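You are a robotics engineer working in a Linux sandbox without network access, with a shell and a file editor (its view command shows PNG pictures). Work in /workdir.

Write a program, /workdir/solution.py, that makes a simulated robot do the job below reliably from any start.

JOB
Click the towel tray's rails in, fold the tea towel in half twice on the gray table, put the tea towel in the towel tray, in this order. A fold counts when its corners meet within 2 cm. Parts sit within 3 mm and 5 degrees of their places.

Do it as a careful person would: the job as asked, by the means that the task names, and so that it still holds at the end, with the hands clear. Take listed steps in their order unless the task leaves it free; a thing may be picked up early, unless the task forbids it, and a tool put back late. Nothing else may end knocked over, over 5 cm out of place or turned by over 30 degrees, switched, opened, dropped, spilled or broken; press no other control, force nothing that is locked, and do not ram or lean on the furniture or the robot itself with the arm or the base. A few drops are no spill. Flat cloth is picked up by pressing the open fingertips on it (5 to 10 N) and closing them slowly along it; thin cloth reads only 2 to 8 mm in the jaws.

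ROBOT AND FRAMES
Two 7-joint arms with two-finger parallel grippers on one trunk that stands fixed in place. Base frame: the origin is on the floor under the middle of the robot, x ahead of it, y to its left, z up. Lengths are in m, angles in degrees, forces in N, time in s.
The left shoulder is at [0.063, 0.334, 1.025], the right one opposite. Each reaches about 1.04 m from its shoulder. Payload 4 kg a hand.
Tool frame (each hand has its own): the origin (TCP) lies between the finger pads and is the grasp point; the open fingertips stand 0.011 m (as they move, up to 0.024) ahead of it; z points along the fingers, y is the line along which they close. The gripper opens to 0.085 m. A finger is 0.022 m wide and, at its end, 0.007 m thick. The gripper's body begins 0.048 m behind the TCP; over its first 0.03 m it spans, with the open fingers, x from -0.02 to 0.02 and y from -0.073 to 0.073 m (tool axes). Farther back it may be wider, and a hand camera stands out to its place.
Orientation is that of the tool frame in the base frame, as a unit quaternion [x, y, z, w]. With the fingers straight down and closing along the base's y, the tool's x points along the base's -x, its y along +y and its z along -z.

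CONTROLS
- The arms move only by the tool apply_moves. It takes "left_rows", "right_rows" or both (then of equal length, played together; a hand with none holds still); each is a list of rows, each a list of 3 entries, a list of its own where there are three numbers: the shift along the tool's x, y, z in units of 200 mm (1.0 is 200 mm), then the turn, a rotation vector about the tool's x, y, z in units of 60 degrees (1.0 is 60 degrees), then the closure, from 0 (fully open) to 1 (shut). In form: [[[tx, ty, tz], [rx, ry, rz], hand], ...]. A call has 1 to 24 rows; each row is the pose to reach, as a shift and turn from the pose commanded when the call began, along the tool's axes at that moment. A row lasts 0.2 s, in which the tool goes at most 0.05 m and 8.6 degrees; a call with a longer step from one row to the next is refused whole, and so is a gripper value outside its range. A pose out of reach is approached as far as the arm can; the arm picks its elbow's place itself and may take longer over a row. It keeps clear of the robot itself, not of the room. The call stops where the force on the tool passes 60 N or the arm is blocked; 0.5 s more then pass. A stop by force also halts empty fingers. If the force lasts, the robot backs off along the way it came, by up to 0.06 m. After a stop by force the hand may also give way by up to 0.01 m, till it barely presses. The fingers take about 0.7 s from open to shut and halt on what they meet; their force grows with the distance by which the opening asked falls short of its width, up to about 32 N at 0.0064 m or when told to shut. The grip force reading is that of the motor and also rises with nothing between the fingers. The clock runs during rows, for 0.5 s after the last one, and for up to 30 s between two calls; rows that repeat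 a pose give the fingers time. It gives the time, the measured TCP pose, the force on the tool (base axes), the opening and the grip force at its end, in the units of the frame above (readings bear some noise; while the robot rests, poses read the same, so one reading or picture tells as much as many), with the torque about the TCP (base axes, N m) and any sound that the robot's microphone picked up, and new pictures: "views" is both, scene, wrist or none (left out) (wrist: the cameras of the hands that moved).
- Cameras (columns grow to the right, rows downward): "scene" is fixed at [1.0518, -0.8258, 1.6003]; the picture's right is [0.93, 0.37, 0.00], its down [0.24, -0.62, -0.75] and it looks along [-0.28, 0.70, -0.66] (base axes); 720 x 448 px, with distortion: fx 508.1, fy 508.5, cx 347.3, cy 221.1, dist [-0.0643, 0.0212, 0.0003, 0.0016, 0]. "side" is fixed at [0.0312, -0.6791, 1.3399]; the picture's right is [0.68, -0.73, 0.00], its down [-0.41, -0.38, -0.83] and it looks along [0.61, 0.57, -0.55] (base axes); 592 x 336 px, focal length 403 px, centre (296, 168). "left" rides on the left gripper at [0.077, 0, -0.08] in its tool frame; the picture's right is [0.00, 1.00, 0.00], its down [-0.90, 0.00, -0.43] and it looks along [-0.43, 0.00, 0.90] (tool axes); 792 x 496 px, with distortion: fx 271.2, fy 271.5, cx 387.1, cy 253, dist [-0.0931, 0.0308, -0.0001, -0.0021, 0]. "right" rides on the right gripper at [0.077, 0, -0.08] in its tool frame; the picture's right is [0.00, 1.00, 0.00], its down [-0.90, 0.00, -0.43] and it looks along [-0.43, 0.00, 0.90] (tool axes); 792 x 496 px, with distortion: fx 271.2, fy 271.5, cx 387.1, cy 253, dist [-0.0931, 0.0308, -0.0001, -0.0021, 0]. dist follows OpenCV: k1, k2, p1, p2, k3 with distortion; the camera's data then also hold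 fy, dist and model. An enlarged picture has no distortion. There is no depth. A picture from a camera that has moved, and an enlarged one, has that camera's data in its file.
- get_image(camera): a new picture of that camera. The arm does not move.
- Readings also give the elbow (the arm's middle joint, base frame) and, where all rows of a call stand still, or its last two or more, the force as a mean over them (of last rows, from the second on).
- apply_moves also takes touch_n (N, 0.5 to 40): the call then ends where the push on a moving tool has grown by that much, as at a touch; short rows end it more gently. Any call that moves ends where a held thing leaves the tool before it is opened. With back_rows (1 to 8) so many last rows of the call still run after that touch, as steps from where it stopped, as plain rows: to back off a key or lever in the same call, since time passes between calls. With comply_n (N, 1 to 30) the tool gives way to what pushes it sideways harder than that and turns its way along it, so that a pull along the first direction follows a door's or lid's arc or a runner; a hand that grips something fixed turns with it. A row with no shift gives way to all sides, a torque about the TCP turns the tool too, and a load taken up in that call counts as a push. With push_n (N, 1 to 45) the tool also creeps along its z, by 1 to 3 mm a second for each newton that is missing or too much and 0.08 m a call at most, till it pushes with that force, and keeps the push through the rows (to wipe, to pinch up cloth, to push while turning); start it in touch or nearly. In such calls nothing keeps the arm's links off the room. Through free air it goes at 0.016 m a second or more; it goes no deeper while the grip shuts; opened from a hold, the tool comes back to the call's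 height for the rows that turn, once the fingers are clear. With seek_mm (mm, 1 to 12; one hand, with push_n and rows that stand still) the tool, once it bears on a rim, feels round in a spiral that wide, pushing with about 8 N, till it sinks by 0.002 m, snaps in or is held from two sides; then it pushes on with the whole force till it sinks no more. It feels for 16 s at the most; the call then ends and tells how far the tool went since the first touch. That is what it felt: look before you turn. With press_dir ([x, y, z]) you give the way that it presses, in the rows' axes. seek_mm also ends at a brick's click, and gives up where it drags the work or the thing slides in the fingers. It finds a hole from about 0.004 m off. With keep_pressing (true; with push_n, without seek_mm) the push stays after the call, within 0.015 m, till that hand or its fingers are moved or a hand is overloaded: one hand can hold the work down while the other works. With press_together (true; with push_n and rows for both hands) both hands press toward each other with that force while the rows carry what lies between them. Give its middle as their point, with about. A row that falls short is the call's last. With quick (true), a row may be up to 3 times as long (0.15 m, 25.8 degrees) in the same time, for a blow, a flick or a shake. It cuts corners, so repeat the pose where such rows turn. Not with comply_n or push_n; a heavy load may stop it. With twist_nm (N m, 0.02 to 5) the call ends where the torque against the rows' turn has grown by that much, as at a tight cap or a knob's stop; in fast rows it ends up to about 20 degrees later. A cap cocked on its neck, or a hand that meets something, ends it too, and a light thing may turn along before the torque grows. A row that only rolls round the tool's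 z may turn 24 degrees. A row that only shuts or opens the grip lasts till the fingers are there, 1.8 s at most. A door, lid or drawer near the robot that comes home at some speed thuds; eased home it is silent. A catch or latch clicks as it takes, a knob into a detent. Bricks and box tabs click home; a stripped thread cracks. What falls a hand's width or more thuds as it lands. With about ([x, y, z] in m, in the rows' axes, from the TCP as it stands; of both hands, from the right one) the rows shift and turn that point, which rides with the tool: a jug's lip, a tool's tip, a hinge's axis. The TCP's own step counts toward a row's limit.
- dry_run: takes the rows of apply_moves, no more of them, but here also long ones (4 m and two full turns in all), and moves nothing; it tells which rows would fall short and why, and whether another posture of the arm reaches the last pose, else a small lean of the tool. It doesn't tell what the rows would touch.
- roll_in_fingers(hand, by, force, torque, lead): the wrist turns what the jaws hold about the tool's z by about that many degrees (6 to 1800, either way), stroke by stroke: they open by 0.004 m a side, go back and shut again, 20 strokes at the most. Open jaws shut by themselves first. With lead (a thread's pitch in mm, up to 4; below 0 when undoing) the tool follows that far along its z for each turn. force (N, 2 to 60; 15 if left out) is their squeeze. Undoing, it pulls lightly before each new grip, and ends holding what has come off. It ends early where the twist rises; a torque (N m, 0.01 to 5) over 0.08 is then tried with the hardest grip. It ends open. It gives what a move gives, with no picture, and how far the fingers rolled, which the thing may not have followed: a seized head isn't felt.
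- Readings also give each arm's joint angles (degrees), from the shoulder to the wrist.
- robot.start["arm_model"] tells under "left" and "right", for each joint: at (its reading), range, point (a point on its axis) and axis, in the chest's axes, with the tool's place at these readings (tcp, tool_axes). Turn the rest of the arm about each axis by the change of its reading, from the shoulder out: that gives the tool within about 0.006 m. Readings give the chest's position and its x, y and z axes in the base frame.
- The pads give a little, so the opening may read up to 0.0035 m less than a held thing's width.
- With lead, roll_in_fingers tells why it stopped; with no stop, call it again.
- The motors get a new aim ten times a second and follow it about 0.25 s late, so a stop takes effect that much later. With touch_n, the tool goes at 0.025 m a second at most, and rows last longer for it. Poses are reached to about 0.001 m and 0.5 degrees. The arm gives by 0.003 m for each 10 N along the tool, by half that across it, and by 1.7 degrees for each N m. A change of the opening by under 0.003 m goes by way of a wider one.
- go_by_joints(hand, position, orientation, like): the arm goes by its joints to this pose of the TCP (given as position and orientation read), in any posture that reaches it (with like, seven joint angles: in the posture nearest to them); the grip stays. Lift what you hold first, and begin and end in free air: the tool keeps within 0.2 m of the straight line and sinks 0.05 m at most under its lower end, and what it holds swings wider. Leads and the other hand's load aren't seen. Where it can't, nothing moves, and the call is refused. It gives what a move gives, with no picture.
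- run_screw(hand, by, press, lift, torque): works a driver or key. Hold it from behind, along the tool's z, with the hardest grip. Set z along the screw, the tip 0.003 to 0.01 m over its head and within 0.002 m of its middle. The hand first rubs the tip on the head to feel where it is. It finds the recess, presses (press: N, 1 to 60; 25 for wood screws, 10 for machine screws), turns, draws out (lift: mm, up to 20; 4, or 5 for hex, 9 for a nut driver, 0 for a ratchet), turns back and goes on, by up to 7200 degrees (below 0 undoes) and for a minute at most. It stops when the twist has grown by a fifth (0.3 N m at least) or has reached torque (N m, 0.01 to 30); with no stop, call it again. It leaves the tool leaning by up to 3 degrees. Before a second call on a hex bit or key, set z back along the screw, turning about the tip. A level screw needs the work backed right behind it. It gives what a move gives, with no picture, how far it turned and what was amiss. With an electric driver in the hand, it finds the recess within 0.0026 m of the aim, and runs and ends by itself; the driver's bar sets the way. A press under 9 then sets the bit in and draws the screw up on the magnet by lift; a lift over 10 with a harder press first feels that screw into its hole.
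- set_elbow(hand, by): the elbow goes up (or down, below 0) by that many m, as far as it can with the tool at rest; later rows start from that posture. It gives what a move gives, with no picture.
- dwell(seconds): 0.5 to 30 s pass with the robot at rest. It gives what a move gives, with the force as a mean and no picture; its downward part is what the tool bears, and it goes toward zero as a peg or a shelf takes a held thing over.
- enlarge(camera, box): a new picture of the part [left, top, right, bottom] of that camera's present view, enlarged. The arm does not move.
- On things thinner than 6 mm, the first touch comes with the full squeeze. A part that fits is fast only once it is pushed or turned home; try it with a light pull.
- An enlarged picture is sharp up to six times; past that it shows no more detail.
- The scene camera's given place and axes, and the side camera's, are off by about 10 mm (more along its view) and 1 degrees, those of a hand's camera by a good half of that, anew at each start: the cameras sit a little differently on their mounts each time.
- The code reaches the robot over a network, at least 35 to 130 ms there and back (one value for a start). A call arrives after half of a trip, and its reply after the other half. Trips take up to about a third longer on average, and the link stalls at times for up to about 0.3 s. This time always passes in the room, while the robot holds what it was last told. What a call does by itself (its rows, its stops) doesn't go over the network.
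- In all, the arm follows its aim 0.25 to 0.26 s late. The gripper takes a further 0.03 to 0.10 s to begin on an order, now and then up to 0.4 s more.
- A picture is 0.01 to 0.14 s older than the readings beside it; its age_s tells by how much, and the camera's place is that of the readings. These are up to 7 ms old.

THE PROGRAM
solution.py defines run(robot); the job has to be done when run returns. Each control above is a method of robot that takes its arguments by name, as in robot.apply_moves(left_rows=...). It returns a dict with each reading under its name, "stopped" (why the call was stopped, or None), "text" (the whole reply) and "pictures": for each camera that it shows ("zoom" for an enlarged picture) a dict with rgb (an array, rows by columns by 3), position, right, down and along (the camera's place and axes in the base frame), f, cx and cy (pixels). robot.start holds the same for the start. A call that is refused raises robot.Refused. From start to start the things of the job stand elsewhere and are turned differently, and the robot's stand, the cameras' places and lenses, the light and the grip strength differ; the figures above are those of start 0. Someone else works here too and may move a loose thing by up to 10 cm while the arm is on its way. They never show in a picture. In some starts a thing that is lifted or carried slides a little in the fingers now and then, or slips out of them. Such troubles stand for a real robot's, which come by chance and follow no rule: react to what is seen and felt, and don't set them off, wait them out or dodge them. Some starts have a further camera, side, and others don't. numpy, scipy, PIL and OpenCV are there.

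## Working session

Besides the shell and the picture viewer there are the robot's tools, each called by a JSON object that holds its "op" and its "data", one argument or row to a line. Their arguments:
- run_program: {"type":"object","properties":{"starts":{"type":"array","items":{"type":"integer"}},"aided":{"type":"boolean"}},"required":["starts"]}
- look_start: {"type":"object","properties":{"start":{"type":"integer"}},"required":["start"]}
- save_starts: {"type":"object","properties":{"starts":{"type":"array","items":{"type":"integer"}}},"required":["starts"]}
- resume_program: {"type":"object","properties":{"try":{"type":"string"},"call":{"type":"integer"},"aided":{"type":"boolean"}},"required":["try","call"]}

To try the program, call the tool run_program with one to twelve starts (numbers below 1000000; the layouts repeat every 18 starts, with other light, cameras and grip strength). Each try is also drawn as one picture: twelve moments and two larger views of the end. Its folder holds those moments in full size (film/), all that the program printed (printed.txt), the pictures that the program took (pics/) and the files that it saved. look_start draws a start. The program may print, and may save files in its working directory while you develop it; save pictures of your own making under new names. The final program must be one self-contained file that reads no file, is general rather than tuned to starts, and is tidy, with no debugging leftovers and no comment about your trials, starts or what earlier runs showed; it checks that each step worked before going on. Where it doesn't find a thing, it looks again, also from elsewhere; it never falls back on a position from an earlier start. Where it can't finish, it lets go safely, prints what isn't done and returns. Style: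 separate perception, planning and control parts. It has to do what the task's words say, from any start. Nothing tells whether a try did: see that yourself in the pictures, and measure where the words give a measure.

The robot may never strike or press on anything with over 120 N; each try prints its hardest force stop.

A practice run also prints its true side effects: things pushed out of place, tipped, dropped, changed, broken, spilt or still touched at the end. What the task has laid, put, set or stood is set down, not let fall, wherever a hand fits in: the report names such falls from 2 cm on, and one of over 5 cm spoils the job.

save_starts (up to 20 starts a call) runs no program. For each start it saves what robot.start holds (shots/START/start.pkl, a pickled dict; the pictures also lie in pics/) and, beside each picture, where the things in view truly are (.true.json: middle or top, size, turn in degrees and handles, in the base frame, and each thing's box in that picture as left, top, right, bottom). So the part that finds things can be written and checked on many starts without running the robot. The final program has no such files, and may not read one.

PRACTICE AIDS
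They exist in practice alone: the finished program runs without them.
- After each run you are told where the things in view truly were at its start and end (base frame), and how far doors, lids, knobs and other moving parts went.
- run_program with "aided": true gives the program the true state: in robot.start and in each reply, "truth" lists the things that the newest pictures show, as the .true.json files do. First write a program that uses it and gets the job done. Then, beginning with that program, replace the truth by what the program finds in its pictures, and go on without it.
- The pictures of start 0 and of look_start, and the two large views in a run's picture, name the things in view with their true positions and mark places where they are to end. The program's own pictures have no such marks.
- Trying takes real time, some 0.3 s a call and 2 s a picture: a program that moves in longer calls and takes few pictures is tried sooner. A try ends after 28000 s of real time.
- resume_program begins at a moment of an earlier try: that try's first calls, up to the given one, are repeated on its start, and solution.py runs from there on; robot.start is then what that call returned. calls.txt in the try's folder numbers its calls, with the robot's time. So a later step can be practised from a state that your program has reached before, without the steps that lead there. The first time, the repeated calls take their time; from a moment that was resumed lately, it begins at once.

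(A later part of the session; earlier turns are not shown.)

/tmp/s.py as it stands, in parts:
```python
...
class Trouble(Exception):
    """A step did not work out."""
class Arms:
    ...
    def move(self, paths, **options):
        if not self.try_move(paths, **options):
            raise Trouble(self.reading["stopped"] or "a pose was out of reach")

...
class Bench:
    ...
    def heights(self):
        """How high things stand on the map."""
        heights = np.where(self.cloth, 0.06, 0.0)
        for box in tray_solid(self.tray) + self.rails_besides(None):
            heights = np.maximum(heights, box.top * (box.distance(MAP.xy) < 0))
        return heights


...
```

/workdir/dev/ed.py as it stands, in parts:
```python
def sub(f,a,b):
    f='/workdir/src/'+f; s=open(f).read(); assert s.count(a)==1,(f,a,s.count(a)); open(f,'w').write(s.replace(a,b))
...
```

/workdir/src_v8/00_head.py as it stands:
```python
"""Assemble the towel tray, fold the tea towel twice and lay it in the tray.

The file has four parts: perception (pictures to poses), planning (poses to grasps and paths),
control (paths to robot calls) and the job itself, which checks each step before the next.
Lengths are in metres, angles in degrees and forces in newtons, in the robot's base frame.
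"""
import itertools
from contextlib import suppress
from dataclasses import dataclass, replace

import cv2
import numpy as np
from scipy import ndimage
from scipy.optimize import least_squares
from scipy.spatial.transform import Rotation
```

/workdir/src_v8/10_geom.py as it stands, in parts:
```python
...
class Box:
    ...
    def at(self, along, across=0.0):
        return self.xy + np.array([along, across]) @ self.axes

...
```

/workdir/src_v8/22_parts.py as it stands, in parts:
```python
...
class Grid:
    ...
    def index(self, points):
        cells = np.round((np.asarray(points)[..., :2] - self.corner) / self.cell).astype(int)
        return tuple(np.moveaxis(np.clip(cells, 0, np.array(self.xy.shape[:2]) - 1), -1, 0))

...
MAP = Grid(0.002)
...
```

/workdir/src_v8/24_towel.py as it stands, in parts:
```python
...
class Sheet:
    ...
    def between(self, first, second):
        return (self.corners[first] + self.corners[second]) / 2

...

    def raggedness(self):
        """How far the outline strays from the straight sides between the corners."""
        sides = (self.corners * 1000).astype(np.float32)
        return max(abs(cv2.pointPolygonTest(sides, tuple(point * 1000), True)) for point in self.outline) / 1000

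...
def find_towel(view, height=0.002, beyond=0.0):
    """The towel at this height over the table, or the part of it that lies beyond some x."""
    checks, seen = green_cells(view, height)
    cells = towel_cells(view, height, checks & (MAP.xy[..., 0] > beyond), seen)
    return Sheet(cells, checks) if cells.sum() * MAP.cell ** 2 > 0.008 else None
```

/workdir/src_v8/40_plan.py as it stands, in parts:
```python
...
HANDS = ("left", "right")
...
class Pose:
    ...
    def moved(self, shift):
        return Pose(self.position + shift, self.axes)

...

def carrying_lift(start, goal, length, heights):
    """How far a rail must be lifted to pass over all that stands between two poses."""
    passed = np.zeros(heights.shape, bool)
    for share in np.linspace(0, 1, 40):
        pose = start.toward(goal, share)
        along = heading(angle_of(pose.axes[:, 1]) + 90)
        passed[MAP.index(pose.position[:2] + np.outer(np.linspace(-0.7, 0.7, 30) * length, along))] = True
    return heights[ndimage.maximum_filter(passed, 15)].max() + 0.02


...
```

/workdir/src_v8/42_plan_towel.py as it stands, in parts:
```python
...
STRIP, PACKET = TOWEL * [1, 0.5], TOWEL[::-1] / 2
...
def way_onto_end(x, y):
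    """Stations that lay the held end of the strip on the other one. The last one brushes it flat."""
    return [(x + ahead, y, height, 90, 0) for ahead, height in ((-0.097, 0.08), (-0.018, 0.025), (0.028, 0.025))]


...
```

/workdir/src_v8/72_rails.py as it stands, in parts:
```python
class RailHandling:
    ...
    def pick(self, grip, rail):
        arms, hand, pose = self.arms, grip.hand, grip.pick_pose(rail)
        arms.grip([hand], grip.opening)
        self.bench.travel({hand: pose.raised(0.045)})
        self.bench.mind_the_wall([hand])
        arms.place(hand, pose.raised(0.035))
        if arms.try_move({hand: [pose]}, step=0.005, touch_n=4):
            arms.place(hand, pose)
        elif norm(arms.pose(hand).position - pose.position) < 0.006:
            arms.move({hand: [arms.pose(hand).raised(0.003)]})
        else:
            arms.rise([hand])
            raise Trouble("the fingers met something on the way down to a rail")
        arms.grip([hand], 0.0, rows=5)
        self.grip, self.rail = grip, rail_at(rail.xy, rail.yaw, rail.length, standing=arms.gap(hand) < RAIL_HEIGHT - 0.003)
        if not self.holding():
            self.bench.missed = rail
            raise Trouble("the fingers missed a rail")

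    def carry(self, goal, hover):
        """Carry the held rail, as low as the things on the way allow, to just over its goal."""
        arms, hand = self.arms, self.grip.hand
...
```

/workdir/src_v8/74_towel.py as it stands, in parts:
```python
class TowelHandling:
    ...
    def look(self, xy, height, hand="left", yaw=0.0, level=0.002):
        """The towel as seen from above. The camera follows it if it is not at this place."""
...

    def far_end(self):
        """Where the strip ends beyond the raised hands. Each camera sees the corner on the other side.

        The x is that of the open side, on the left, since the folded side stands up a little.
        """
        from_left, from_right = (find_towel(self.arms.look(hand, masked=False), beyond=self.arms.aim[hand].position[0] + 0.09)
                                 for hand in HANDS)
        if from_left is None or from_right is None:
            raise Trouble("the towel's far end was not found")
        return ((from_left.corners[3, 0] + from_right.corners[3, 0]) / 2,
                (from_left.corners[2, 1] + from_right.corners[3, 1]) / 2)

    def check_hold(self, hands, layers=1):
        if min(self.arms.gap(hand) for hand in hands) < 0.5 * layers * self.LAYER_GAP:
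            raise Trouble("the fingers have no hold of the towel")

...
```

```bash
cd /workdir && grep -n "TOWEL\b.*=\|STRIPE" src/00_head.py src/10_geom.py src/20_view.py src/22_parts.py | head; PYTHONPATH=dev python3 - <<'EOF'
from ed import *
sub('24_towel.py','''    def raggedness(self):''','''    def far_left(self):
        """The far left corner as told from the checks, since the pale hem beyond them is easily missed."""
        x, y = MAP.xy[self.checks & self.cells].T
        return np.array([np.sort(x[y > y.max() - 0.075])[-40:].mean() + 0.006, np.sort(y[x > x.max() - 0.05])[-30:].mean()])

    def raggedness(self):''')
between('74_towel.py','    def far_end(self):','    def check_hold','''    def far_end(self):
        """The middle of the strip's end beyond the raised hands.

        It is told from the open side, on the left, since the folded side stands up. The right camera sees that side best.
        """
        from_left, from_right = (find_towel(self.arms.look(hand, masked=False), beyond=self.arms.aim[hand].position[0] + 0.09)
                                 for hand in HANDS)
        if from_left is None or from_right is None:
            raise Trouble("the towel's far end was not found")
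        return (from_left.far_left()[0] + from_right.far_left()[0]) / 2, from_right.far_left()[1] - STRIP[1] / 2

''')
sub('42_plan_towel.py','''    return [(x + ahead, y, height, 90, 0) for ahead, height in ((-0.097, 0.08), (-0.018, 0.025), (0.028, 0.025))]''',
'''    return [(x + ahead, y - 0.002, height, 90, 0) for ahead, height in ((-0.095, 0.08), (-0.016, 0.025), (0.03, 0.025))]''')
sub('40_plan.py','''def carrying_lift(''','''def shift_off_edge(rail, heights, table):
    """How far to the right a rail should go, and is free to go, before it is lifted by the table's left edge."""
    room = ndimage.distance_transform_edt(heights == 0) * MAP.cell
    line = np.array([rail.at(along) for along in np.linspace(-1, 1, 15) * rail.half[0]])
    for shift in np.arange(0, 0.15, 0.005):
        if rail.xy[1] - shift < table.left - 0.11 or room[MAP.index(line - [0, shift])].min() < 0.035:
            break
    return shift


def carrying_lift(''')
sub('72_rails.py','''            raise Trouble("the fingers missed a rail")
''','''            raise Trouble("the fingers missed a rail")
        if shift := shift_off_edge(rail, self.bench.heights(), self.bench.table):
            arms.move({hand: [arms.aim[hand].moved([0, -side, 0.005]) for side in (0, shift)]}, step=0.02)
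''')
EOF
cat src/10_geom.py; cat src/*.py > /tmp/s.py; python3 dev/undef.py /tmp/s.py; cat dev/t_all.py; cat tws trays
```

```text
src/10_geom.py:8:TOWEL = np.array([0.476, 0.336])
src/10_geom.py:9:STRIPE = 0.011
# Dimensions of the things.
TABLE_Z, TABLE_WIDTH = 0.74, 1.085
RAIL_THICKNESS, RAIL_HEIGHT = 0.012, 0.034
SHORT, LONG = 0.20, 0.28
TRAY_HALF = np.array([0.16, 0.135])
TRAY_FLOOR, TRAY_RIM = 0.009, 0.015
SLOT_INSET, SLOT_WALL = 0.009, 0.0036
TOWEL = np.array([0.476, 0.336])
STRIPE = 0.011

UP = np.array([0.0, 0.0, 1.0])


def heading(angle):
    """The level unit vector that points at this angle."""
    return np.array([np.cos(np.radians(angle)), np.sin(np.radians(angle))])


def angle_of(vector):
    return np.degrees(np.arctan2(vector[1], vector[0]))


def wrap(angle, period=360.0):
    return (angle + period / 2) % period - period / 2


def norm(vector):
    return np.linalg.norm(vector, axis=-1)


def unit(vector):
    return vector / np.maximum(norm(vector), 1e-12)[..., None]


def above(xy, height):
    """The point at this height over a place on the table."""
    return np.array([xy[0], xy[1], TABLE_Z + height])


@dataclass(frozen=True)
class Box:
    """A box: its middle and heading, half sizes, heights over the table, and how steeply it climbs ahead."""
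    xy: np.ndarray
    yaw: float
    half: np.ndarray
    foot: float
    top: float
    slope: float = 0.0

    @property
    def axes(self):
        return np.array([heading(self.yaw), heading(self.yaw + 90)])

    @property
    def length(self):
        return 2 * self.half[0]

    @property
    def centre(self):
        return above(self.xy, (self.foot + self.top) / 2)

    def at(self, along, across=0.0):
        return self.xy + np.array([along, across]) @ self.axes

    def distance(self, points):
        """Signed level distance from points to the footprint."""
        excess = np.abs((np.asarray(points)[..., :2] - self.xy) @ self.axes.T) - self.half
        return norm(np.maximum(excess, 0)) + np.minimum(excess.max(axis=-1), 0)

    def shifted(self, step):
        return replace(self, xy=self.xy + step[:2], yaw=self.yaw + step[2])


undefined set()
once []
long [] 2226
_run=run
def run(robot): _run(Spy(robot))
#!/usr/bin/env python
import sys,re,ast,numpy as np
for r in sys.argv[1:]:
    L=open(f'/workdir/runs/{r}/log.txt').read().split('\n'); c=None; out=[]; n=0; pulls=[]; last=''
    for l in L:
        m=re.search(r'towel (\[\[.*\]\]) open (\S+)',l)
        if m: c=np.array(ast.literal_eval(m[1])); op=m[2]
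        if 'get_image' in l: k=l.split()[0]
        if l.startswith('pull'): pulls.append(re.sub(r'[^0-9]','',l[4:])+('s' if 'sweep' in l else '')+('!' if 'False' in l else ''))
        if l.startswith(('JAWS','far')): out.append('\n     '+l.replace(' ','')+('' if c is None else ' true '+str(np.round(c*1000).astype(int).tolist()).replace(' ','')))
        if l.startswith('match'): out.append('m%.2f'%float(l.split()[-1]))
        if l.startswith('## Towel'): out.append('\n  '+l)
        if l.startswith('sheet'):
            f=int(l.split()[1]); sp=re.search(r'\]\] (\[.*)',l)[1]
            if c is None: t=''
            elif f==0: t='open '+op
            elif f==1: D=np.linalg.norm(c[:,None]-c,axis=2)+np.eye(4); t='gap %d'%(1000*D.min(1).max())
            else: t='gap %d '%(1000*np.linalg.norm(c[:,None]-c,axis=2).max())+str(np.round((c-c[1])*1000).astype(int).tolist()).replace(' ','')
            s=f'\n  p{k} f{f} {sp} {t}'
            if f==0: last=s
            else:
                if last: out.append('\n  '+' '.join(pulls)+last); last=''; pulls=[]
                out.append(s)
    print(r,*out,' '.join(pulls),last)
#!/usr/bin/env python
import sys,glob,pickle
last=None
for f in sorted(glob.glob(f'/workdir/runs/{sys.argv[1]}/p*.pkl')):
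    p=pickle.load(open(f,'rb'))
    for x in p['truth'] or []:
        if x['name']=='towel tray':
            c=x.get('centre') or x.get('top') or x; c=[round(v,2) for v in c[:2]] if isinstance(c,list) else c
            if c!=last: print(f.split('/')[-1],c); last=c
            break
```

```bash
cd /workdir && PYTHONPATH=dev python3 - <<'EOF'
from ed import *
sub('42_plan_towel.py','(x + ahead, y - 0.002, height','(x + ahead, y + 0.0015, height')
EOF
cat dev/t_all.py | ./mk; cat ends ok
```

```text
#!/usr/bin/env python
# ends K COLS WIDTH RUN... : the K-th last picture of each run
import sys; sys.path.insert(0,'/workdir/dev')
from lib import *
ims=[];names=[]
for r in sys.argv[4:]:
    r=r.split('/')[-1]
    for k in sys.argv[1].split(','):
        f=sorted(glob.glob(f'/workdir/runs/{r}/p*.pkl'),key=lambda f:int(f.split('/p')[-1].split('_')[0]))[-int(k)]
        ims.append(view(f).p['rgb'][:,120:670,::-1].copy()); names.append(r+' '+f.split('/')[-1][:-4])
mo.mont(ims,int(sys.argv[2]),int(sys.argv[3]),'/workdir/v/m.png',names)
#!/usr/bin/env python
# ok cols width RUN:num ... : ortho view with detected outline
import sys; sys.path.insert(0,'/workdir/dev')
from lib import *
ims=[];names=[]
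for a in sys.argv[3:]:
    r,ns=a.split(':')
    for n in ns.split(','):
        v=view(glob.glob(f'/workdir/runs/{r}/p{int(n):03d}_*.pkl')[0]); s=find_towel(v)
        lo,hi=s.outline.min(0)-0.04,s.outline.max(0)+0.04; c=(lo+hi)/2; h=(hi-lo).max()/2; w=max((hi-lo)[1]/2,h*0.55)
        im=ortho(v,c[0]-h,c[0]+h,c[1]-w,c[1]+w).copy(); H,W=im.shape[:2]
        for p in s.outline: cv2.circle(im,(int((c[1]+w-p[1])/2/w*W),int((c[0]+h-p[0])/2/h*H)),1,(255,0,255),-1)
        ims.append(im); names.append(f'{r[4:]}:{n}')
mo.mont(ims,int(sys.argv[1]),int(sys.argv[2]),'/workdir/v/m.png',names)
```

{"op": "run_program", "data": {
  "starts": [1101,1110,1111,1112,1113,1114,1116,1117,1119,1122,1125,1127],
  "aided": true
}}

```text
start 1101: the program ran to its end; ended at 1056 s after 508 calls; force stops 0; side effects: none; picture: runs/111_start1101/film.png
truly, at the start (base frame, m): long rail middle [0.654, 0.45, 0.757], turned -92.0 degrees; long rail middle [0.679, 0.349, 0.757], turned -76.0 degrees; short rail middle [0.649, 0.167, 0.757], turned -29.0 degrees; short rail middle [0.662, -0.143, 0.757], turned 168.0 degrees; tea towel middle [0.777, 0.004, 0.758], its own corners [[0.686, 0.104, 0.741], [0.706, -0.051, 0.741], [0.901, -0.075, 0.742], [0.873, 0.133, 0.742]], 23% lying open; gray table top [0.845, -0.075, 0.74], turned -90.0 degrees; towel tray top [0.71, -0.45, 0.749], turned -90.0 degrees; door lever middle [0.339, 0.522, 1.021], turned to -0.0 degrees (shut 0.0, open 40.0); towel tray middle [0.71, -0.45, 0.747], turned -90.0 degrees
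truly, at the end (base frame, m): long rail middle [0.708, -0.325, 0.766], turned -89.0 degrees; long rail middle [0.71, -0.575, 0.766], turned 91.0 degrees; short rail middle [0.859, -0.449, 0.766], turned -89.0 degrees; short rail middle [0.559, -0.452, 0.766], turned 90.0 degrees; tea towel middle [0.713, -0.447, 0.753], its own corners [[0.594, -0.372, 0.755], [0.595, -0.374, 0.752], [0.595, -0.371, 0.75], [0.649, -0.376, 0.771]], 25% lying open; gray table top [0.845, -0.075, 0.74], turned -90.0 degrees; towel tray top [0.709, -0.45, 0.749], turned -89.0 degrees; door lever middle [0.339, 0.522, 1.021], turned to -0.0 degrees (shut 0.0, open 40.0); towel tray middle [0.709, -0.45, 0.747], turned -89.0 degrees
truly, parts that move: door lever turns from 0 (shut) to 40 (open) degrees: -0 at the start, -0 to -0 on the way, -0 at the end
Rails: stopped in row 13 (left hand): the held thing left the tool; the commanded pose is now the measured one; looking again.
Rails: stopped in row 13 (right hand): the held thing left the tool; the commanded pose is now the measured one; looking again.
Rails: stopped in row 12 (right hand): the held thing left the tool; the commanded pose is now the measured one; looking again.
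Done: the rails are clicked in and the towel lies in the tray, folded twice.

start 1110: the program ran to its end; ended at 847 s after 392 calls; force stops 0; side effects: none; picture: runs/111_start1110/film.png
truly, at the start (base frame, m): long rail middle [0.662, 0.322, 0.757], turned 80.0 degrees; long rail middle [0.659, 0.385, 0.757], turned -85.0 degrees; short rail middle [0.751, 0.247, 0.757], turned 167.0 degrees; short rail middle [0.661, -0.105, 0.757], turned -119.0 degrees; tea towel middle [0.777, 0.054, 0.758], its own corners [[0.686, 0.154, 0.741], [0.706, -0.001, 0.741], [0.901, -0.025, 0.742], [0.873, 0.183, 0.742]], 23% lying open; gray table top [0.845, -0.025, 0.74], turned -90.0 degrees; towel tray top [0.71, -0.4, 0.749], turned -90.0 degrees; door lever middle [0.339, 0.572, 1.021], turned to -0.0 degrees (shut 0.0, open 40.0); towel tray middle [0.71, -0.4, 0.747], turned -90.0 degrees
truly, at the end (base frame, m): long rail middle [0.709, -0.524, 0.766], turned -90.0 degrees; long rail middle [0.708, -0.274, 0.766], turned -90.0 degrees; short rail middle [0.858, -0.399, 0.766], turned 90.0 degrees; short rail middle [0.558, -0.399, 0.766], turned -90.0 degrees; tea towel middle [0.722, -0.392, 0.752], its own corners [[0.605, -0.314, 0.755], [0.606, -0.315, 0.751], [0.606, -0.314, 0.75], [0.607, -0.318, 0.757]], 26% lying open; gray table top [0.845, -0.025, 0.74], turned -90.0 degrees; towel tray top [0.708, -0.399, 0.749], turned -90.0 degrees; towel tray middle [0.708, -0.399, 0.747], turned -90.0 degrees; door lever middle [0.339, 0.572, 1.021], turned to -0.0 degrees (shut 0.0, open 40.0)
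truly, parts that move: door lever turns from 0 (shut) to 40 (open) degrees: -0 at the start, -0 to -0 on the way, -0 at the end
Done: the rails are clicked in and the towel lies in the tray, folded twice.

start 1111: the program ran to its end; ended at 815 s after 373 calls; force stops 0; side effects: none; picture: runs/111_start1111/film.png
truly, at the start (base frame, m): long rail middle [0.749, 0.434, 0.757], turned 94.0 degrees; long rail middle [0.739, 0.333, 0.757], turned -87.0 degrees; short rail middle [0.657, 0.383, 0.757], turned 8.0 degrees; short rail middle [0.652, -0.081, 0.757], turned -56.0 degrees; tea towel middle [0.777, 0.104, 0.758], its own corners [[0.686, 0.204, 0.741], [0.706, 0.05, 0.741], [0.901, 0.025, 0.742], [0.873, 0.234, 0.742]], 23% lying open; gray table top [0.845, 0.025, 0.74], turned -90.0 degrees; towel tray top [0.71, -0.35, 0.749], turned -90.0 degrees; towel tray middle [0.71, -0.35, 0.747], turned -90.0 degrees; door lever middle [0.339, 0.622, 1.021], turned to -0.0 degrees (shut 0.0, open 40.0)
truly, at the end (base frame, m): long rail middle [0.707, -0.226, 0.766], turned -90.0 degrees; long rail middle [0.706, -0.476, 0.766], turned -90.0 degrees; short rail middle [0.856, -0.352, 0.766], turned 90.0 degrees; short rail middle [0.556, -0.351, 0.766], turned -90.0 degrees; tea towel middle [0.722, -0.351, 0.752], its own corners [[0.599, -0.277, 0.755], [0.608, -0.28, 0.751], [0.605, -0.278, 0.75], [0.604, -0.28, 0.756]], 26% lying open; gray table top [0.845, 0.025, 0.74], turned -90.0 degrees; towel tray top [0.706, -0.351, 0.749], turned -90.0 degrees; towel tray middle [0.706, -0.351, 0.747], turned -90.0 degrees; door lever middle [0.339, 0.622, 1.021], turned to -0.0 degrees (shut 0.0, open 40.0)
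truly, parts that move: door lever turns from 0 (shut) to 40 (open) degrees: -0 at the start, -0 to -0 on the way, -0 at the end
Done: the rails are clicked in and the towel lies in the tray, folded twice.

start 1112: the program ran to its end; ended at 832 s after 381 calls; force stops 0; side effects: none; picture: runs/111_start1112/film.png
truly, at the start (base frame, m): long rail middle [0.704, 0.512, 0.757], turned 88.0 degrees; long rail middle [0.739, 0.442, 0.757], turned -85.0 degrees; short rail middle [0.655, 0.288, 0.757], turned -154.0 degrees; short rail middle [0.731, -0.119, 0.757], turned 146.0 degrees; tea towel middle [0.777, 0.104, 0.758], its own corners [[0.686, 0.204, 0.741], [0.706, 0.049, 0.741], [0.901, 0.025, 0.742], [0.873, 0.233, 0.742]], 23% lying open; gray table top [0.845, 0.025, 0.74], turned -90.0 degrees; towel tray top [0.71, -0.35, 0.749], turned -90.0 degrees; towel tray middle [0.71, -0.35, 0.747], turned -90.0 degrees; door lever middle [0.339, 0.622, 1.021], turned to -0.0 degrees (shut 0.0, open 40.0)
truly, at the end (base frame, m): long rail middle [0.71, -0.225, 0.766], turned 90.0 degrees; long rail middle [0.71, -0.475, 0.766], turned -90.0 degrees; short rail middle [0.86, -0.35, 0.766], turned -90.0 degrees; short rail middle [0.56, -0.35, 0.766], turned 90.0 degrees; tea towel middle [0.716, -0.347, 0.752], its own corners [[0.6, -0.27, 0.755], [0.601, -0.271, 0.752], [0.601, -0.27, 0.75], [0.601, -0.272, 0.758]], 26% lying open; gray table top [0.845, 0.025, 0.74], turned -90.0 degrees; towel tray top [0.71, -0.35, 0.749], turned -90.0 degrees; towel tray middle [0.71, -0.35, 0.747], turned -90.0 degrees; door lever middle [0.339, 0.622, 1.021], turned to -0.0 degrees (shut 0.0, open 40.0)
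truly, parts that move: door lever turns from 0 (shut) to 40 (open) degrees: -0 at the start, -0 to -0 on the way, -0 at the end
Done: the rails are clicked in and the towel lies in the tray, folded twice.

start 1113: the program ran to its end; ended at 821 s after 399 calls; force stops 0; side effects: none; picture: runs/111_start1113/film.png
truly, at the start (base frame, m): long rail middle [0.678, 0.438, 0.757], turned 80.0 degrees; long rail middle [0.763, 0.352, 0.757], turned -85.0 degrees; short rail middle [0.656, 0.218, 0.757], turned 156.0 degrees; short rail middle [0.719, -0.182, 0.757], turned 30.0 degrees; tea towel middle [0.797, 0.05, 0.759], its own corners [[0.691, 0.141, 0.741], [0.729, -0.023, 0.741], [0.914, -0.037, 0.741], [0.843, 0.186, 0.741]], 24% lying open; gray table top [0.845, -0.025, 0.74], turned -90.0 degrees; towel tray top [0.71, -0.4, 0.749], turned -90.0 degrees; door lever middle [0.339, 0.572, 1.021], turned to -0.0 degrees (shut 0.0, open 40.0); towel tray middle [0.71, -0.4, 0.747], turned -90.0 degrees
truly, at the end (base frame, m): long rail middle [0.711, -0.275, 0.766], turned -91.0 degrees; long rail middle [0.709, -0.525, 0.766], turned -91.0 degrees; short rail middle [0.86, -0.402, 0.766], turned 90.0 degrees; short rail middle [0.56, -0.399, 0.766], turned 90.0 degrees; tea towel middle [0.714, -0.398, 0.752], its own corners [[0.6, -0.318, 0.752], [0.6, -0.321, 0.751], [0.601, -0.318, 0.75], [0.603, -0.32, 0.755]], 25% lying open; gray table top [0.845, -0.025, 0.74], turned -90.0 degrees; towel tray top [0.71, -0.4, 0.749], turned -91.0 degrees; towel tray middle [0.71, -0.4, 0.747], turned -91.0 degrees; door lever middle [0.339, 0.572, 1.021], turned to -0.0 degrees (shut 0.0, open 40.0)
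truly, parts that move: door lever turns from 0 (shut) to 40 (open) degrees: -0 at the start, -0 to -0 on the way, -0 at the end
Rails: stopped in row 8 (left hand): the held thing left the tool; the commanded pose is now the measured one; looking again.
Done: the rails are clicked in and the towel lies in the tray, folded twice.

start 1114: the program ran to its end; ended at 990 s after 473 calls; force stops 0; side effects: none; picture: runs/111_start1114/film.png
truly, at the start (base frame, m): long rail middle [0.715, 0.478, 0.757], turned 77.0 degrees; long rail middle [0.706, 0.293, 0.757], turned -88.0 degrees; short rail middle [0.698, 0.332, 0.757], turned 3.0 degrees; short rail middle [0.715, -0.06, 0.757], turned 168.0 degrees; tea towel middle [0.777, 0.104, 0.758], its own corners [[0.686, 0.204, 0.741], [0.706, 0.049, 0.741], [0.901, 0.025, 0.742], [0.873, 0.233, 0.742]], 23% lying open; gray table top [0.845, 0.025, 0.74], turned -90.0 degrees; towel tray top [0.71, -0.35, 0.749], turned -90.0 degrees; door lever middle [0.339, 0.622, 1.021], turned to -0.0 degrees (shut 0.0, open 40.0); towel tray middle [0.71, -0.35, 0.747], turned -90.0 degrees
truly, at the end (base frame, m): long rail middle [0.709, -0.225, 0.766], turned -90.0 degrees; long rail middle [0.709, -0.475, 0.766], turned -90.0 degrees; short rail middle [0.859, -0.35, 0.766], turned 90.0 degrees; short rail middle [0.559, -0.349, 0.766], turned 90.0 degrees; tea towel middle [0.715, -0.348, 0.752], its own corners [[0.596, -0.278, 0.756], [0.596, -0.276, 0.751], [0.596, -0.275, 0.75], [0.597, -0.279, 0.757]], 26% lying open; gray table top [0.845, 0.025, 0.74], turned -90.0 degrees; towel tray top [0.709, -0.35, 0.749], turned -90.0 degrees; towel tray middle [0.709, -0.35,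 0.747], turned -90.0 degrees; door lever middle [0.339, 0.622, 1.021], turned to -0.0 degrees (shut 0.0, open 40.0)
truly, parts that move: door lever turns from 0 (shut) to 40 (open) degrees: -0 at the start, -0 to -0 on the way, -0 at the end
Rails: stopped in row 4 (left hand): the held thing left the tool; the commanded pose is now the measured one; looking again.
Rails: stopped in row 7 (right hand): the held thing left the tool; the commanded pose is now the measured one; looking again.
Done: the rails are clicked in and the towel lies in the tray, folded twice.

start 1116: the program ran to its end; ended at 884 s after 403 calls; force stops 0; side effects: none; picture: runs/111_start1116/film.png
truly, at the start (base frame, m): long rail middle [0.654, 0.44, 0.757], turned 83.0 degrees; long rail middle [0.771, 0.302, 0.757], turned -82.0 degrees; short rail middle [0.769, 0.366, 0.757], turned 4.0 degrees; short rail middle [0.687, -0.14, 0.757], turned 24.0 degrees; tea towel middle [0.777, 0.104, 0.758], its own corners [[0.686, 0.204, 0.741], [0.706, 0.049, 0.741], [0.901, 0.025, 0.742], [0.873, 0.233, 0.742]], 23% lying open; gray table top [0.845, 0.025, 0.74], turned -90.0 degrees; towel tray top [0.71, -0.35, 0.749], turned -90.0 degrees; towel tray middle [0.71, -0.35, 0.747], turned -90.0 degrees; door lever middle [0.339, 0.622, 1.021], turned to -0.0 degrees (shut 0.0, open 40.0)
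truly, at the end (base frame, m): long rail middle [0.707, -0.224, 0.766], turned 90.0 degrees; long rail middle [0.708, -0.474, 0.766], turned 90.0 degrees; short rail middle [0.857, -0.348, 0.766], turned 90.0 degrees; short rail middle [0.557, -0.35, 0.766], turned 90.0 degrees; tea towel middle [0.711, -0.346, 0.752], its own corners [[0.595, -0.267, 0.754], [0.596, -0.27, 0.752], [0.596, -0.267, 0.75], [0.6, -0.269, 0.757]], 24% lying open; gray table top [0.845, 0.025, 0.74], turned -90.0 degrees; towel tray top [0.707, -0.349, 0.749], turned -90.0 degrees; towel tray middle [0.707, -0.349, 0.747], turned -90.0 degrees; door lever middle [0.339, 0.622, 1.021], turned to -0.0 degrees (shut 0.0, open 40.0)
truly, parts that move: door lever turns from 0 (shut) to 40 (open) degrees: -0 at the start, -0 to -0 on the way, -0 at the end
Done: the rails are clicked in and the towel lies in the tray, folded twice.

start 1117: the program ran to its end; ended at 1106 s after 551 calls; force stops 0; side effects: none; picture: runs/111_start1117/film.png
truly, at the start (base frame, m): long rail middle [0.679, 0.36, 0.757], turned -79.0 degrees; long rail middle [0.746, 0.425, 0.757], turned 91.0 degrees; short rail middle [0.714, 0.175, 0.757], turned -15.0 degrees; short rail middle [0.766, -0.222, 0.757], turned 22.0 degrees; tea towel middle [0.777, 0.004, 0.758], its own corners [[0.686, 0.104, 0.741], [0.706, -0.051, 0.741], [0.901, -0.075, 0.742], [0.873, 0.133, 0.742]], 23% lying open; gray table top [0.845, -0.075, 0.74], turned -90.0 degrees; towel tray top [0.71, -0.45, 0.749], turned -90.0 degrees; door lever middle [0.339, 0.522, 1.021], turned to -0.0 degrees (shut 0.0, open 40.0); towel tray middle [0.71, -0.45, 0.747], turned -90.0 degrees
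truly, at the end (base frame, m): long rail middle [0.709, -0.576, 0.766], turned -90.0 degrees; long rail middle [0.708, -0.326, 0.766], turned -90.0 degrees; short rail middle [0.859, -0.45, 0.766], turned -90.0 degrees; short rail middle [0.559, -0.452, 0.766], turned -90.0 degrees; tea towel middle [0.714, -0.448, 0.752], its own corners [[0.597, -0.368, 0.755], [0.599, -0.372, 0.752], [0.597, -0.369, 0.75], [0.601, -0.371, 0.758]], 25% lying open; gray table top [0.845, -0.075, 0.74], turned -90.0 degrees; towel tray top [0.709, -0.451, 0.749], turned -90.0 degrees; door lever middle [0.339, 0.522, 1.021], turned to -0.0 degrees (shut 0.0, open 40.0); towel tray middle [0.709, -0.451, 0.747], turned -90.0 degrees
truly, parts that move: door lever turns from 0 (shut) to 40 (open) degrees: -0 at the start, -0 to -0 on the way, -0 at the end
Rails: stopped in row 13 (right hand): the held thing left the tool; the commanded pose is now the measured one; looking again.
Rails: stopped in row 13 (right hand): the held thing left the tool; the commanded pose is now the measured one; looking again.
Rails: stopped in row 21 (right hand): the held thing left the tool; the commanded pose is now the measured one; looking again.
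Done: the rails are clicked in and the towel lies in the tray, folded twice.

start 1119: the program ran to its end; ended at 830 s after 388 calls; force stops 0; side effects: none; picture: runs/111_start1119/film.png
truly, at the start (base frame, m): long rail middle [0.654, 0.45, 0.757], turned -92.0 degrees; long rail middle [0.679, 0.349, 0.757], turned -76.0 degrees; short rail middle [0.649, 0.167, 0.757], turned -29.0 degrees; short rail middle [0.662, -0.143, 0.757], turned 168.0 degrees; tea towel middle [0.777, 0.004, 0.758], its own corners [[0.686, 0.104, 0.741], [0.706, -0.051, 0.741], [0.901, -0.075, 0.742], [0.873, 0.133, 0.742]], 23% lying open; gray table top [0.845, -0.075, 0.74], turned -90.0 degrees; towel tray top [0.71, -0.45, 0.749], turned -90.0 degrees; door lever middle [0.339, 0.522, 1.021], turned to -0.0 degrees (shut 0.0, open 40.0)
truly, at the end (base frame, m): long rail middle [0.71, -0.327, 0.766], turned 90.0 degrees; long rail middle [0.709, -0.577, 0.766], turned -90.0 degrees; short rail middle [0.859, -0.453, 0.766], turned -90.0 degrees; short rail middle [0.559, -0.451, 0.766], turned 90.0 degrees; tea towel middle [0.722, -0.448, 0.752], its own corners [[0.604, -0.373, 0.756], [0.604, -0.376, 0.752], [0.604, -0.374, 0.75], [0.608, -0.375, 0.757]], 26% lying open; gray table top [0.845, -0.075, 0.74], turned -90.0 degrees; towel tray top [0.709, -0.452, 0.749], turned -90.0 degrees; door lever middle [0.339, 0.522, 1.021], turned to -0.0 degrees (shut 0.0, open 40.0); towel tray middle [0.709, -0.452, 0.747], turned -90.0 degrees
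truly, parts that move: door lever turns from 0 (shut) to 40 (open) degrees: -0 at the start, -0 to -0 on the way, -0 at the end
Done: the rails are clicked in and the towel lies in the tray, folded twice.

start 1122: the program ran to its end; ended at 1032 s after 490 calls; force stops 0; side effects: none; picture: runs/111_start1122/film.png
truly, at the start (base frame, m): long rail middle [0.741, 0.465, 0.757], turned -94.0 degrees; long rail middle [0.693, 0.347, 0.757], turned -94.0 degrees; short rail middle [0.657, 0.509, 0.757], turned -177.0 degrees; short rail middle [0.714, -0.13, 0.757], turned 175.0 degrees; tea towel middle [0.745, 0.076, 0.759], its own corners [[0.638, 0.166, 0.741], [0.664, 0.018, 0.741], [0.866, -0.026, 0.741], [0.804, 0.213, 0.741]], 24% lying open; gray table top [0.845, 0.025, 0.74], turned -90.0 degrees; towel tray top [0.71, -0.35, 0.749], turned -90.0 degrees; door lever middle [0.339, 0.622, 1.021], turned to -0.0 degrees (shut 0.0, open 40.0); towel tray middle [0.71, -0.35, 0.747], turned -90.0 degrees
truly, at the end (base frame, m): long rail middle [0.708, -0.225, 0.766], turned 91.0 degrees; long rail middle [0.711, -0.475, 0.766], turned 90.0 degrees; short rail middle [0.86, -0.348, 0.766], turned -90.0 degrees; short rail middle [0.56, -0.351, 0.766], turned 90.0 degrees; tea towel middle [0.727, -0.349, 0.752], its own corners [[0.609, -0.273, 0.753], [0.61, -0.275, 0.752], [0.61, -0.273, 0.75], [0.611, -0.274, 0.756]], 26% lying open; gray table top [0.845, 0.025, 0.74], turned -90.0 degrees; towel tray top [0.71, -0.35, 0.749], turned -90.0 degrees; towel tray middle [0.71, -0.35, 0.747], turned -90.0 degrees; door lever middle [0.339, 0.622, 1.021], turned to -0.0 degrees (shut 0.0, open 40.0)
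truly, parts that move: door lever turns from 0 (shut) to 40 (open) degrees: -0 at the start, -0 to -0 on the way, -0 at the end
Rails: stopped in row 7 (right hand): the held thing left the tool; the commanded pose is now the measured one; looking again.
Rails: stopped in row 7 (right hand): the held thing left the tool; the commanded pose is now the measured one; looking again.
Done: the rails are clicked in and the towel lies in the tray, folded twice.

start 1125: the program ran to its end; ended at 807 s after 369 calls; force stops 0; side effects: none; picture: runs/111_start1125/film.png
truly, at the start (base frame, m): long rail middle [0.663, 0.345, 0.757], turned -95.0 degrees; long rail middle [0.735, 0.421, 0.757], turned -104.0 degrees; short rail middle [0.651, 0.189, 0.757], turned -161.0 degrees; short rail middle [0.766, -0.289, 0.757], turned 180.0 degrees; tea towel middle [0.777, 0.004, 0.758], its own corners [[0.686, 0.104, 0.741], [0.706, -0.051, 0.741], [0.901, -0.075, 0.742], [0.873, 0.133, 0.742]], 23% lying open; gray table top [0.845, -0.075, 0.74], turned -90.0 degrees; towel tray top [0.71, -0.45, 0.749], turned -90.0 degrees; door lever middle [0.339, 0.522, 1.021], turned to -0.0 degrees (shut 0.0, open 40.0); towel tray middle [0.71, -0.45, 0.747], turned -90.0 degrees
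truly, at the end (base frame, m): long rail middle [0.709, -0.575, 0.766], turned 90.0 degrees; long rail middle [0.71, -0.325, 0.766], turned 90.0 degrees; short rail middle [0.86, -0.451, 0.766], turned 90.0 degrees; short rail middle [0.56, -0.449, 0.766], turned 90.0 degrees; tea towel middle [0.714, -0.448, 0.752], its own corners [[0.601, -0.371, 0.756], [0.6, -0.368, 0.752], [0.6, -0.368, 0.75], [0.599, -0.372, 0.758]], 26% lying open; gray table top [0.845, -0.075, 0.74], turned -90.0 degrees; towel tray top [0.71, -0.45, 0.749], turned -90.0 degrees; door lever middle [0.339, 0.522, 1.021], turned to -0.0 degrees (shut 0.0, open 40.0); towel tray middle [0.71, -0.45, 0.747], turned -90.0 degrees
truly, parts that move: door lever turns from 0 (shut) to 40 (open) degrees: -0 at the start, -0 to -0 on the way, -0 at the end
Done: the rails are clicked in and the towel lies in the tray, folded twice.

start 1127: the program ran to its end; ended at 771 s after 364 calls; force stops 0; side effects: none; picture: runs/111_start1127/film.png
truly, at the start (base frame, m): long rail middle [0.689, 0.143, 0.757], turned 93.0 degrees; long rail middle [0.761, 0.393, 0.757], turned 75.0 degrees; short rail middle [0.658, 0.256, 0.757], turned -11.0 degrees; short rail middle [0.734, -0.242, 0.757], turned 158.0 degrees; tea towel middle [0.777, 0.004, 0.758], its own corners [[0.686, 0.104, 0.741], [0.706, -0.05, 0.741], [0.901, -0.075, 0.742], [0.873, 0.134, 0.742]], 23% lying open; gray table top [0.845, -0.075, 0.74], turned -90.0 degrees; towel tray top [0.71, -0.45, 0.749], turned -90.0 degrees; door lever middle [0.339, 0.522, 1.021], turned to -0.0 degrees (shut 0.0, open 40.0); towel tray middle [0.71, -0.45, 0.747], turned -90.0 degrees
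truly, at the end (base frame, m): long rail middle [0.71, -0.574, 0.766], turned 90.0 degrees; long rail middle [0.709, -0.324, 0.766], turned -90.0 degrees; short rail middle [0.86, -0.448, 0.766], turned -90.0 degrees; short rail middle [0.56, -0.45, 0.766], turned 90.0 degrees; tea towel middle [0.719, -0.443, 0.752], its own corners [[0.599, -0.369, 0.755], [0.617, -0.379, 0.751], [0.603, -0.368, 0.75], [0.601, -0.37, 0.759]], 26% lying open; gray table top [0.845, -0.075, 0.74], turned -90.0 degrees; towel tray top [0.71, -0.449, 0.749], turned -90.0 degrees; door lever middle [0.339, 0.522, 1.021], turned to -0.0 degrees (shut 0.0, open 40.0); towel tray middle [0.71, -0.449, 0.747], turned -90.0 degrees
truly, parts that move: door lever turns from 0 (shut) to 40 (open) degrees: -0 at the start, -0 to -0 on the way, -0 at the end
Done: the rails are clicked in and the towel lies in the tray, folded twice.
```

```bash
cd /workdir; ./tws 111_start1101 111_start1127 | cut -c1-250; ./ends 1,2,3,4 4 480 111_start1101 111_start1127
```

```text
111_start1101 m0.96 m0.92 
  01 32 12 01 32 0s 32 02 01 32 0s 32
  p409 f0 [0.472 0.467 0.341 0.338 0.581 0.577] rag 0.010 open 0.99 
  p422 f1 [0.482 0.456 0.166 0.174 0.49  0.508] rag 0.014 gap 6 
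  p428 f1 [0.48  0.467 0.17  0.173 0.498 0.51 ] rag 0.015 gap 6 
  p438 f1 [0.171 0.175 0.449 0.477 0.497 0.492] rag 0.018 gap 7 
     JAWS[0.0025,0.0026] true [[948,15,743],[474,14,744],[470,12,743],[943,12,741]] 
     far[0.762,-0.057] true [[764,28,743],[518,13,980],[517,11,987],[759,25,741]] 
  p461 f2 [0.182 0.167 0.222 0.242 0.285 0.295] rag 0.012 gap 15 [[-5,6,-7],[0,0,0],[1,0,2],[-10,3,-8]] 
  p470 f2 [0.182 0.166 0.243 0.249 0.299 0.304] rag 0.006 gap 15 [[-4,6,-7],[0,0,0],[1,-1,2],[-10,2,-8]] 
     JAWSpat true [[734,164,742],[739,158,748],[740,158,750],[729,160,741]] 
     JAWS0.0045 true [[651,225,742],[657,220,749],[657,220,750],[646,220,741]] 
  p502 f2 [0.162 0.167 0.217 0.236 0.288 0.271] rag 0.015 gap 58 [[-1,2,3],[0,0,0],[0,3,-2],[54,-2,19]] 
  p504 f2 [0.165 0.168 0.216 0.237 0.29  0.272] rag 0.014 gap 58 [[-1,2,3],[0,0,0],[0,3,-2],[54,-2,19]] 
  p506 f2 [0.16  0.166 0.232 0.237 0.288 0.283] rag 0.008 gap 58 [[-1,2,3],[0,0,0],[0,3,-2],[54,-2,19]]  
111_start1127 m0.94 m0.96 
  32 01 12 32 01 0s 32
  p274 f0 [0.472 0.479 0.341 0.341 0.588 0.582] rag 0.008 open 1.0 
  p289 f1 [0.471 0.476 0.174 0.175 0.511 0.498] rag 0.013 gap 12 
  p299 f1 [0.173 0.185 0.426 0.428 0.454 0.472] rag 0.012 gap 15 
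     JAWS[0.0024,0.0023] true [[917,12,743],[488,8,741],[479,19,742],[917,10,741]] 
     far[0.761,-0.059] true [[764,24,743],[518,7,969],[517,19,980],[763,22,741]] 
  p322 f2 [0.177 0.173 0.243 0.245 0.301 0.299] rag 0.005 gap 16 [[8,11,-9],[0,0,0],[7,9,4],[5,9,-11]] 
  p331 f2 [0.174 0.171 0.243 0.247 0.3   0.299] rag 0.006 gap 15 [[8,10,-9],[0,0,0],[7,8,4],[5,8,-11]] 
     JAWSpat true [[737,163,743],[726,150,749],[736,162,751],[734,161,741]] 
     JAWS0.0042 true [[650,223,743],[643,208,748],[649,222,750],[648,221,741]] 
  p362 f2 [0.165 0.167 0.237 0.236 0.288 0.29 ] rag 0.005 gap 20 [[-18,10,4],[0,0,0],[-14,11,-1],[-16,9,8]]  
```

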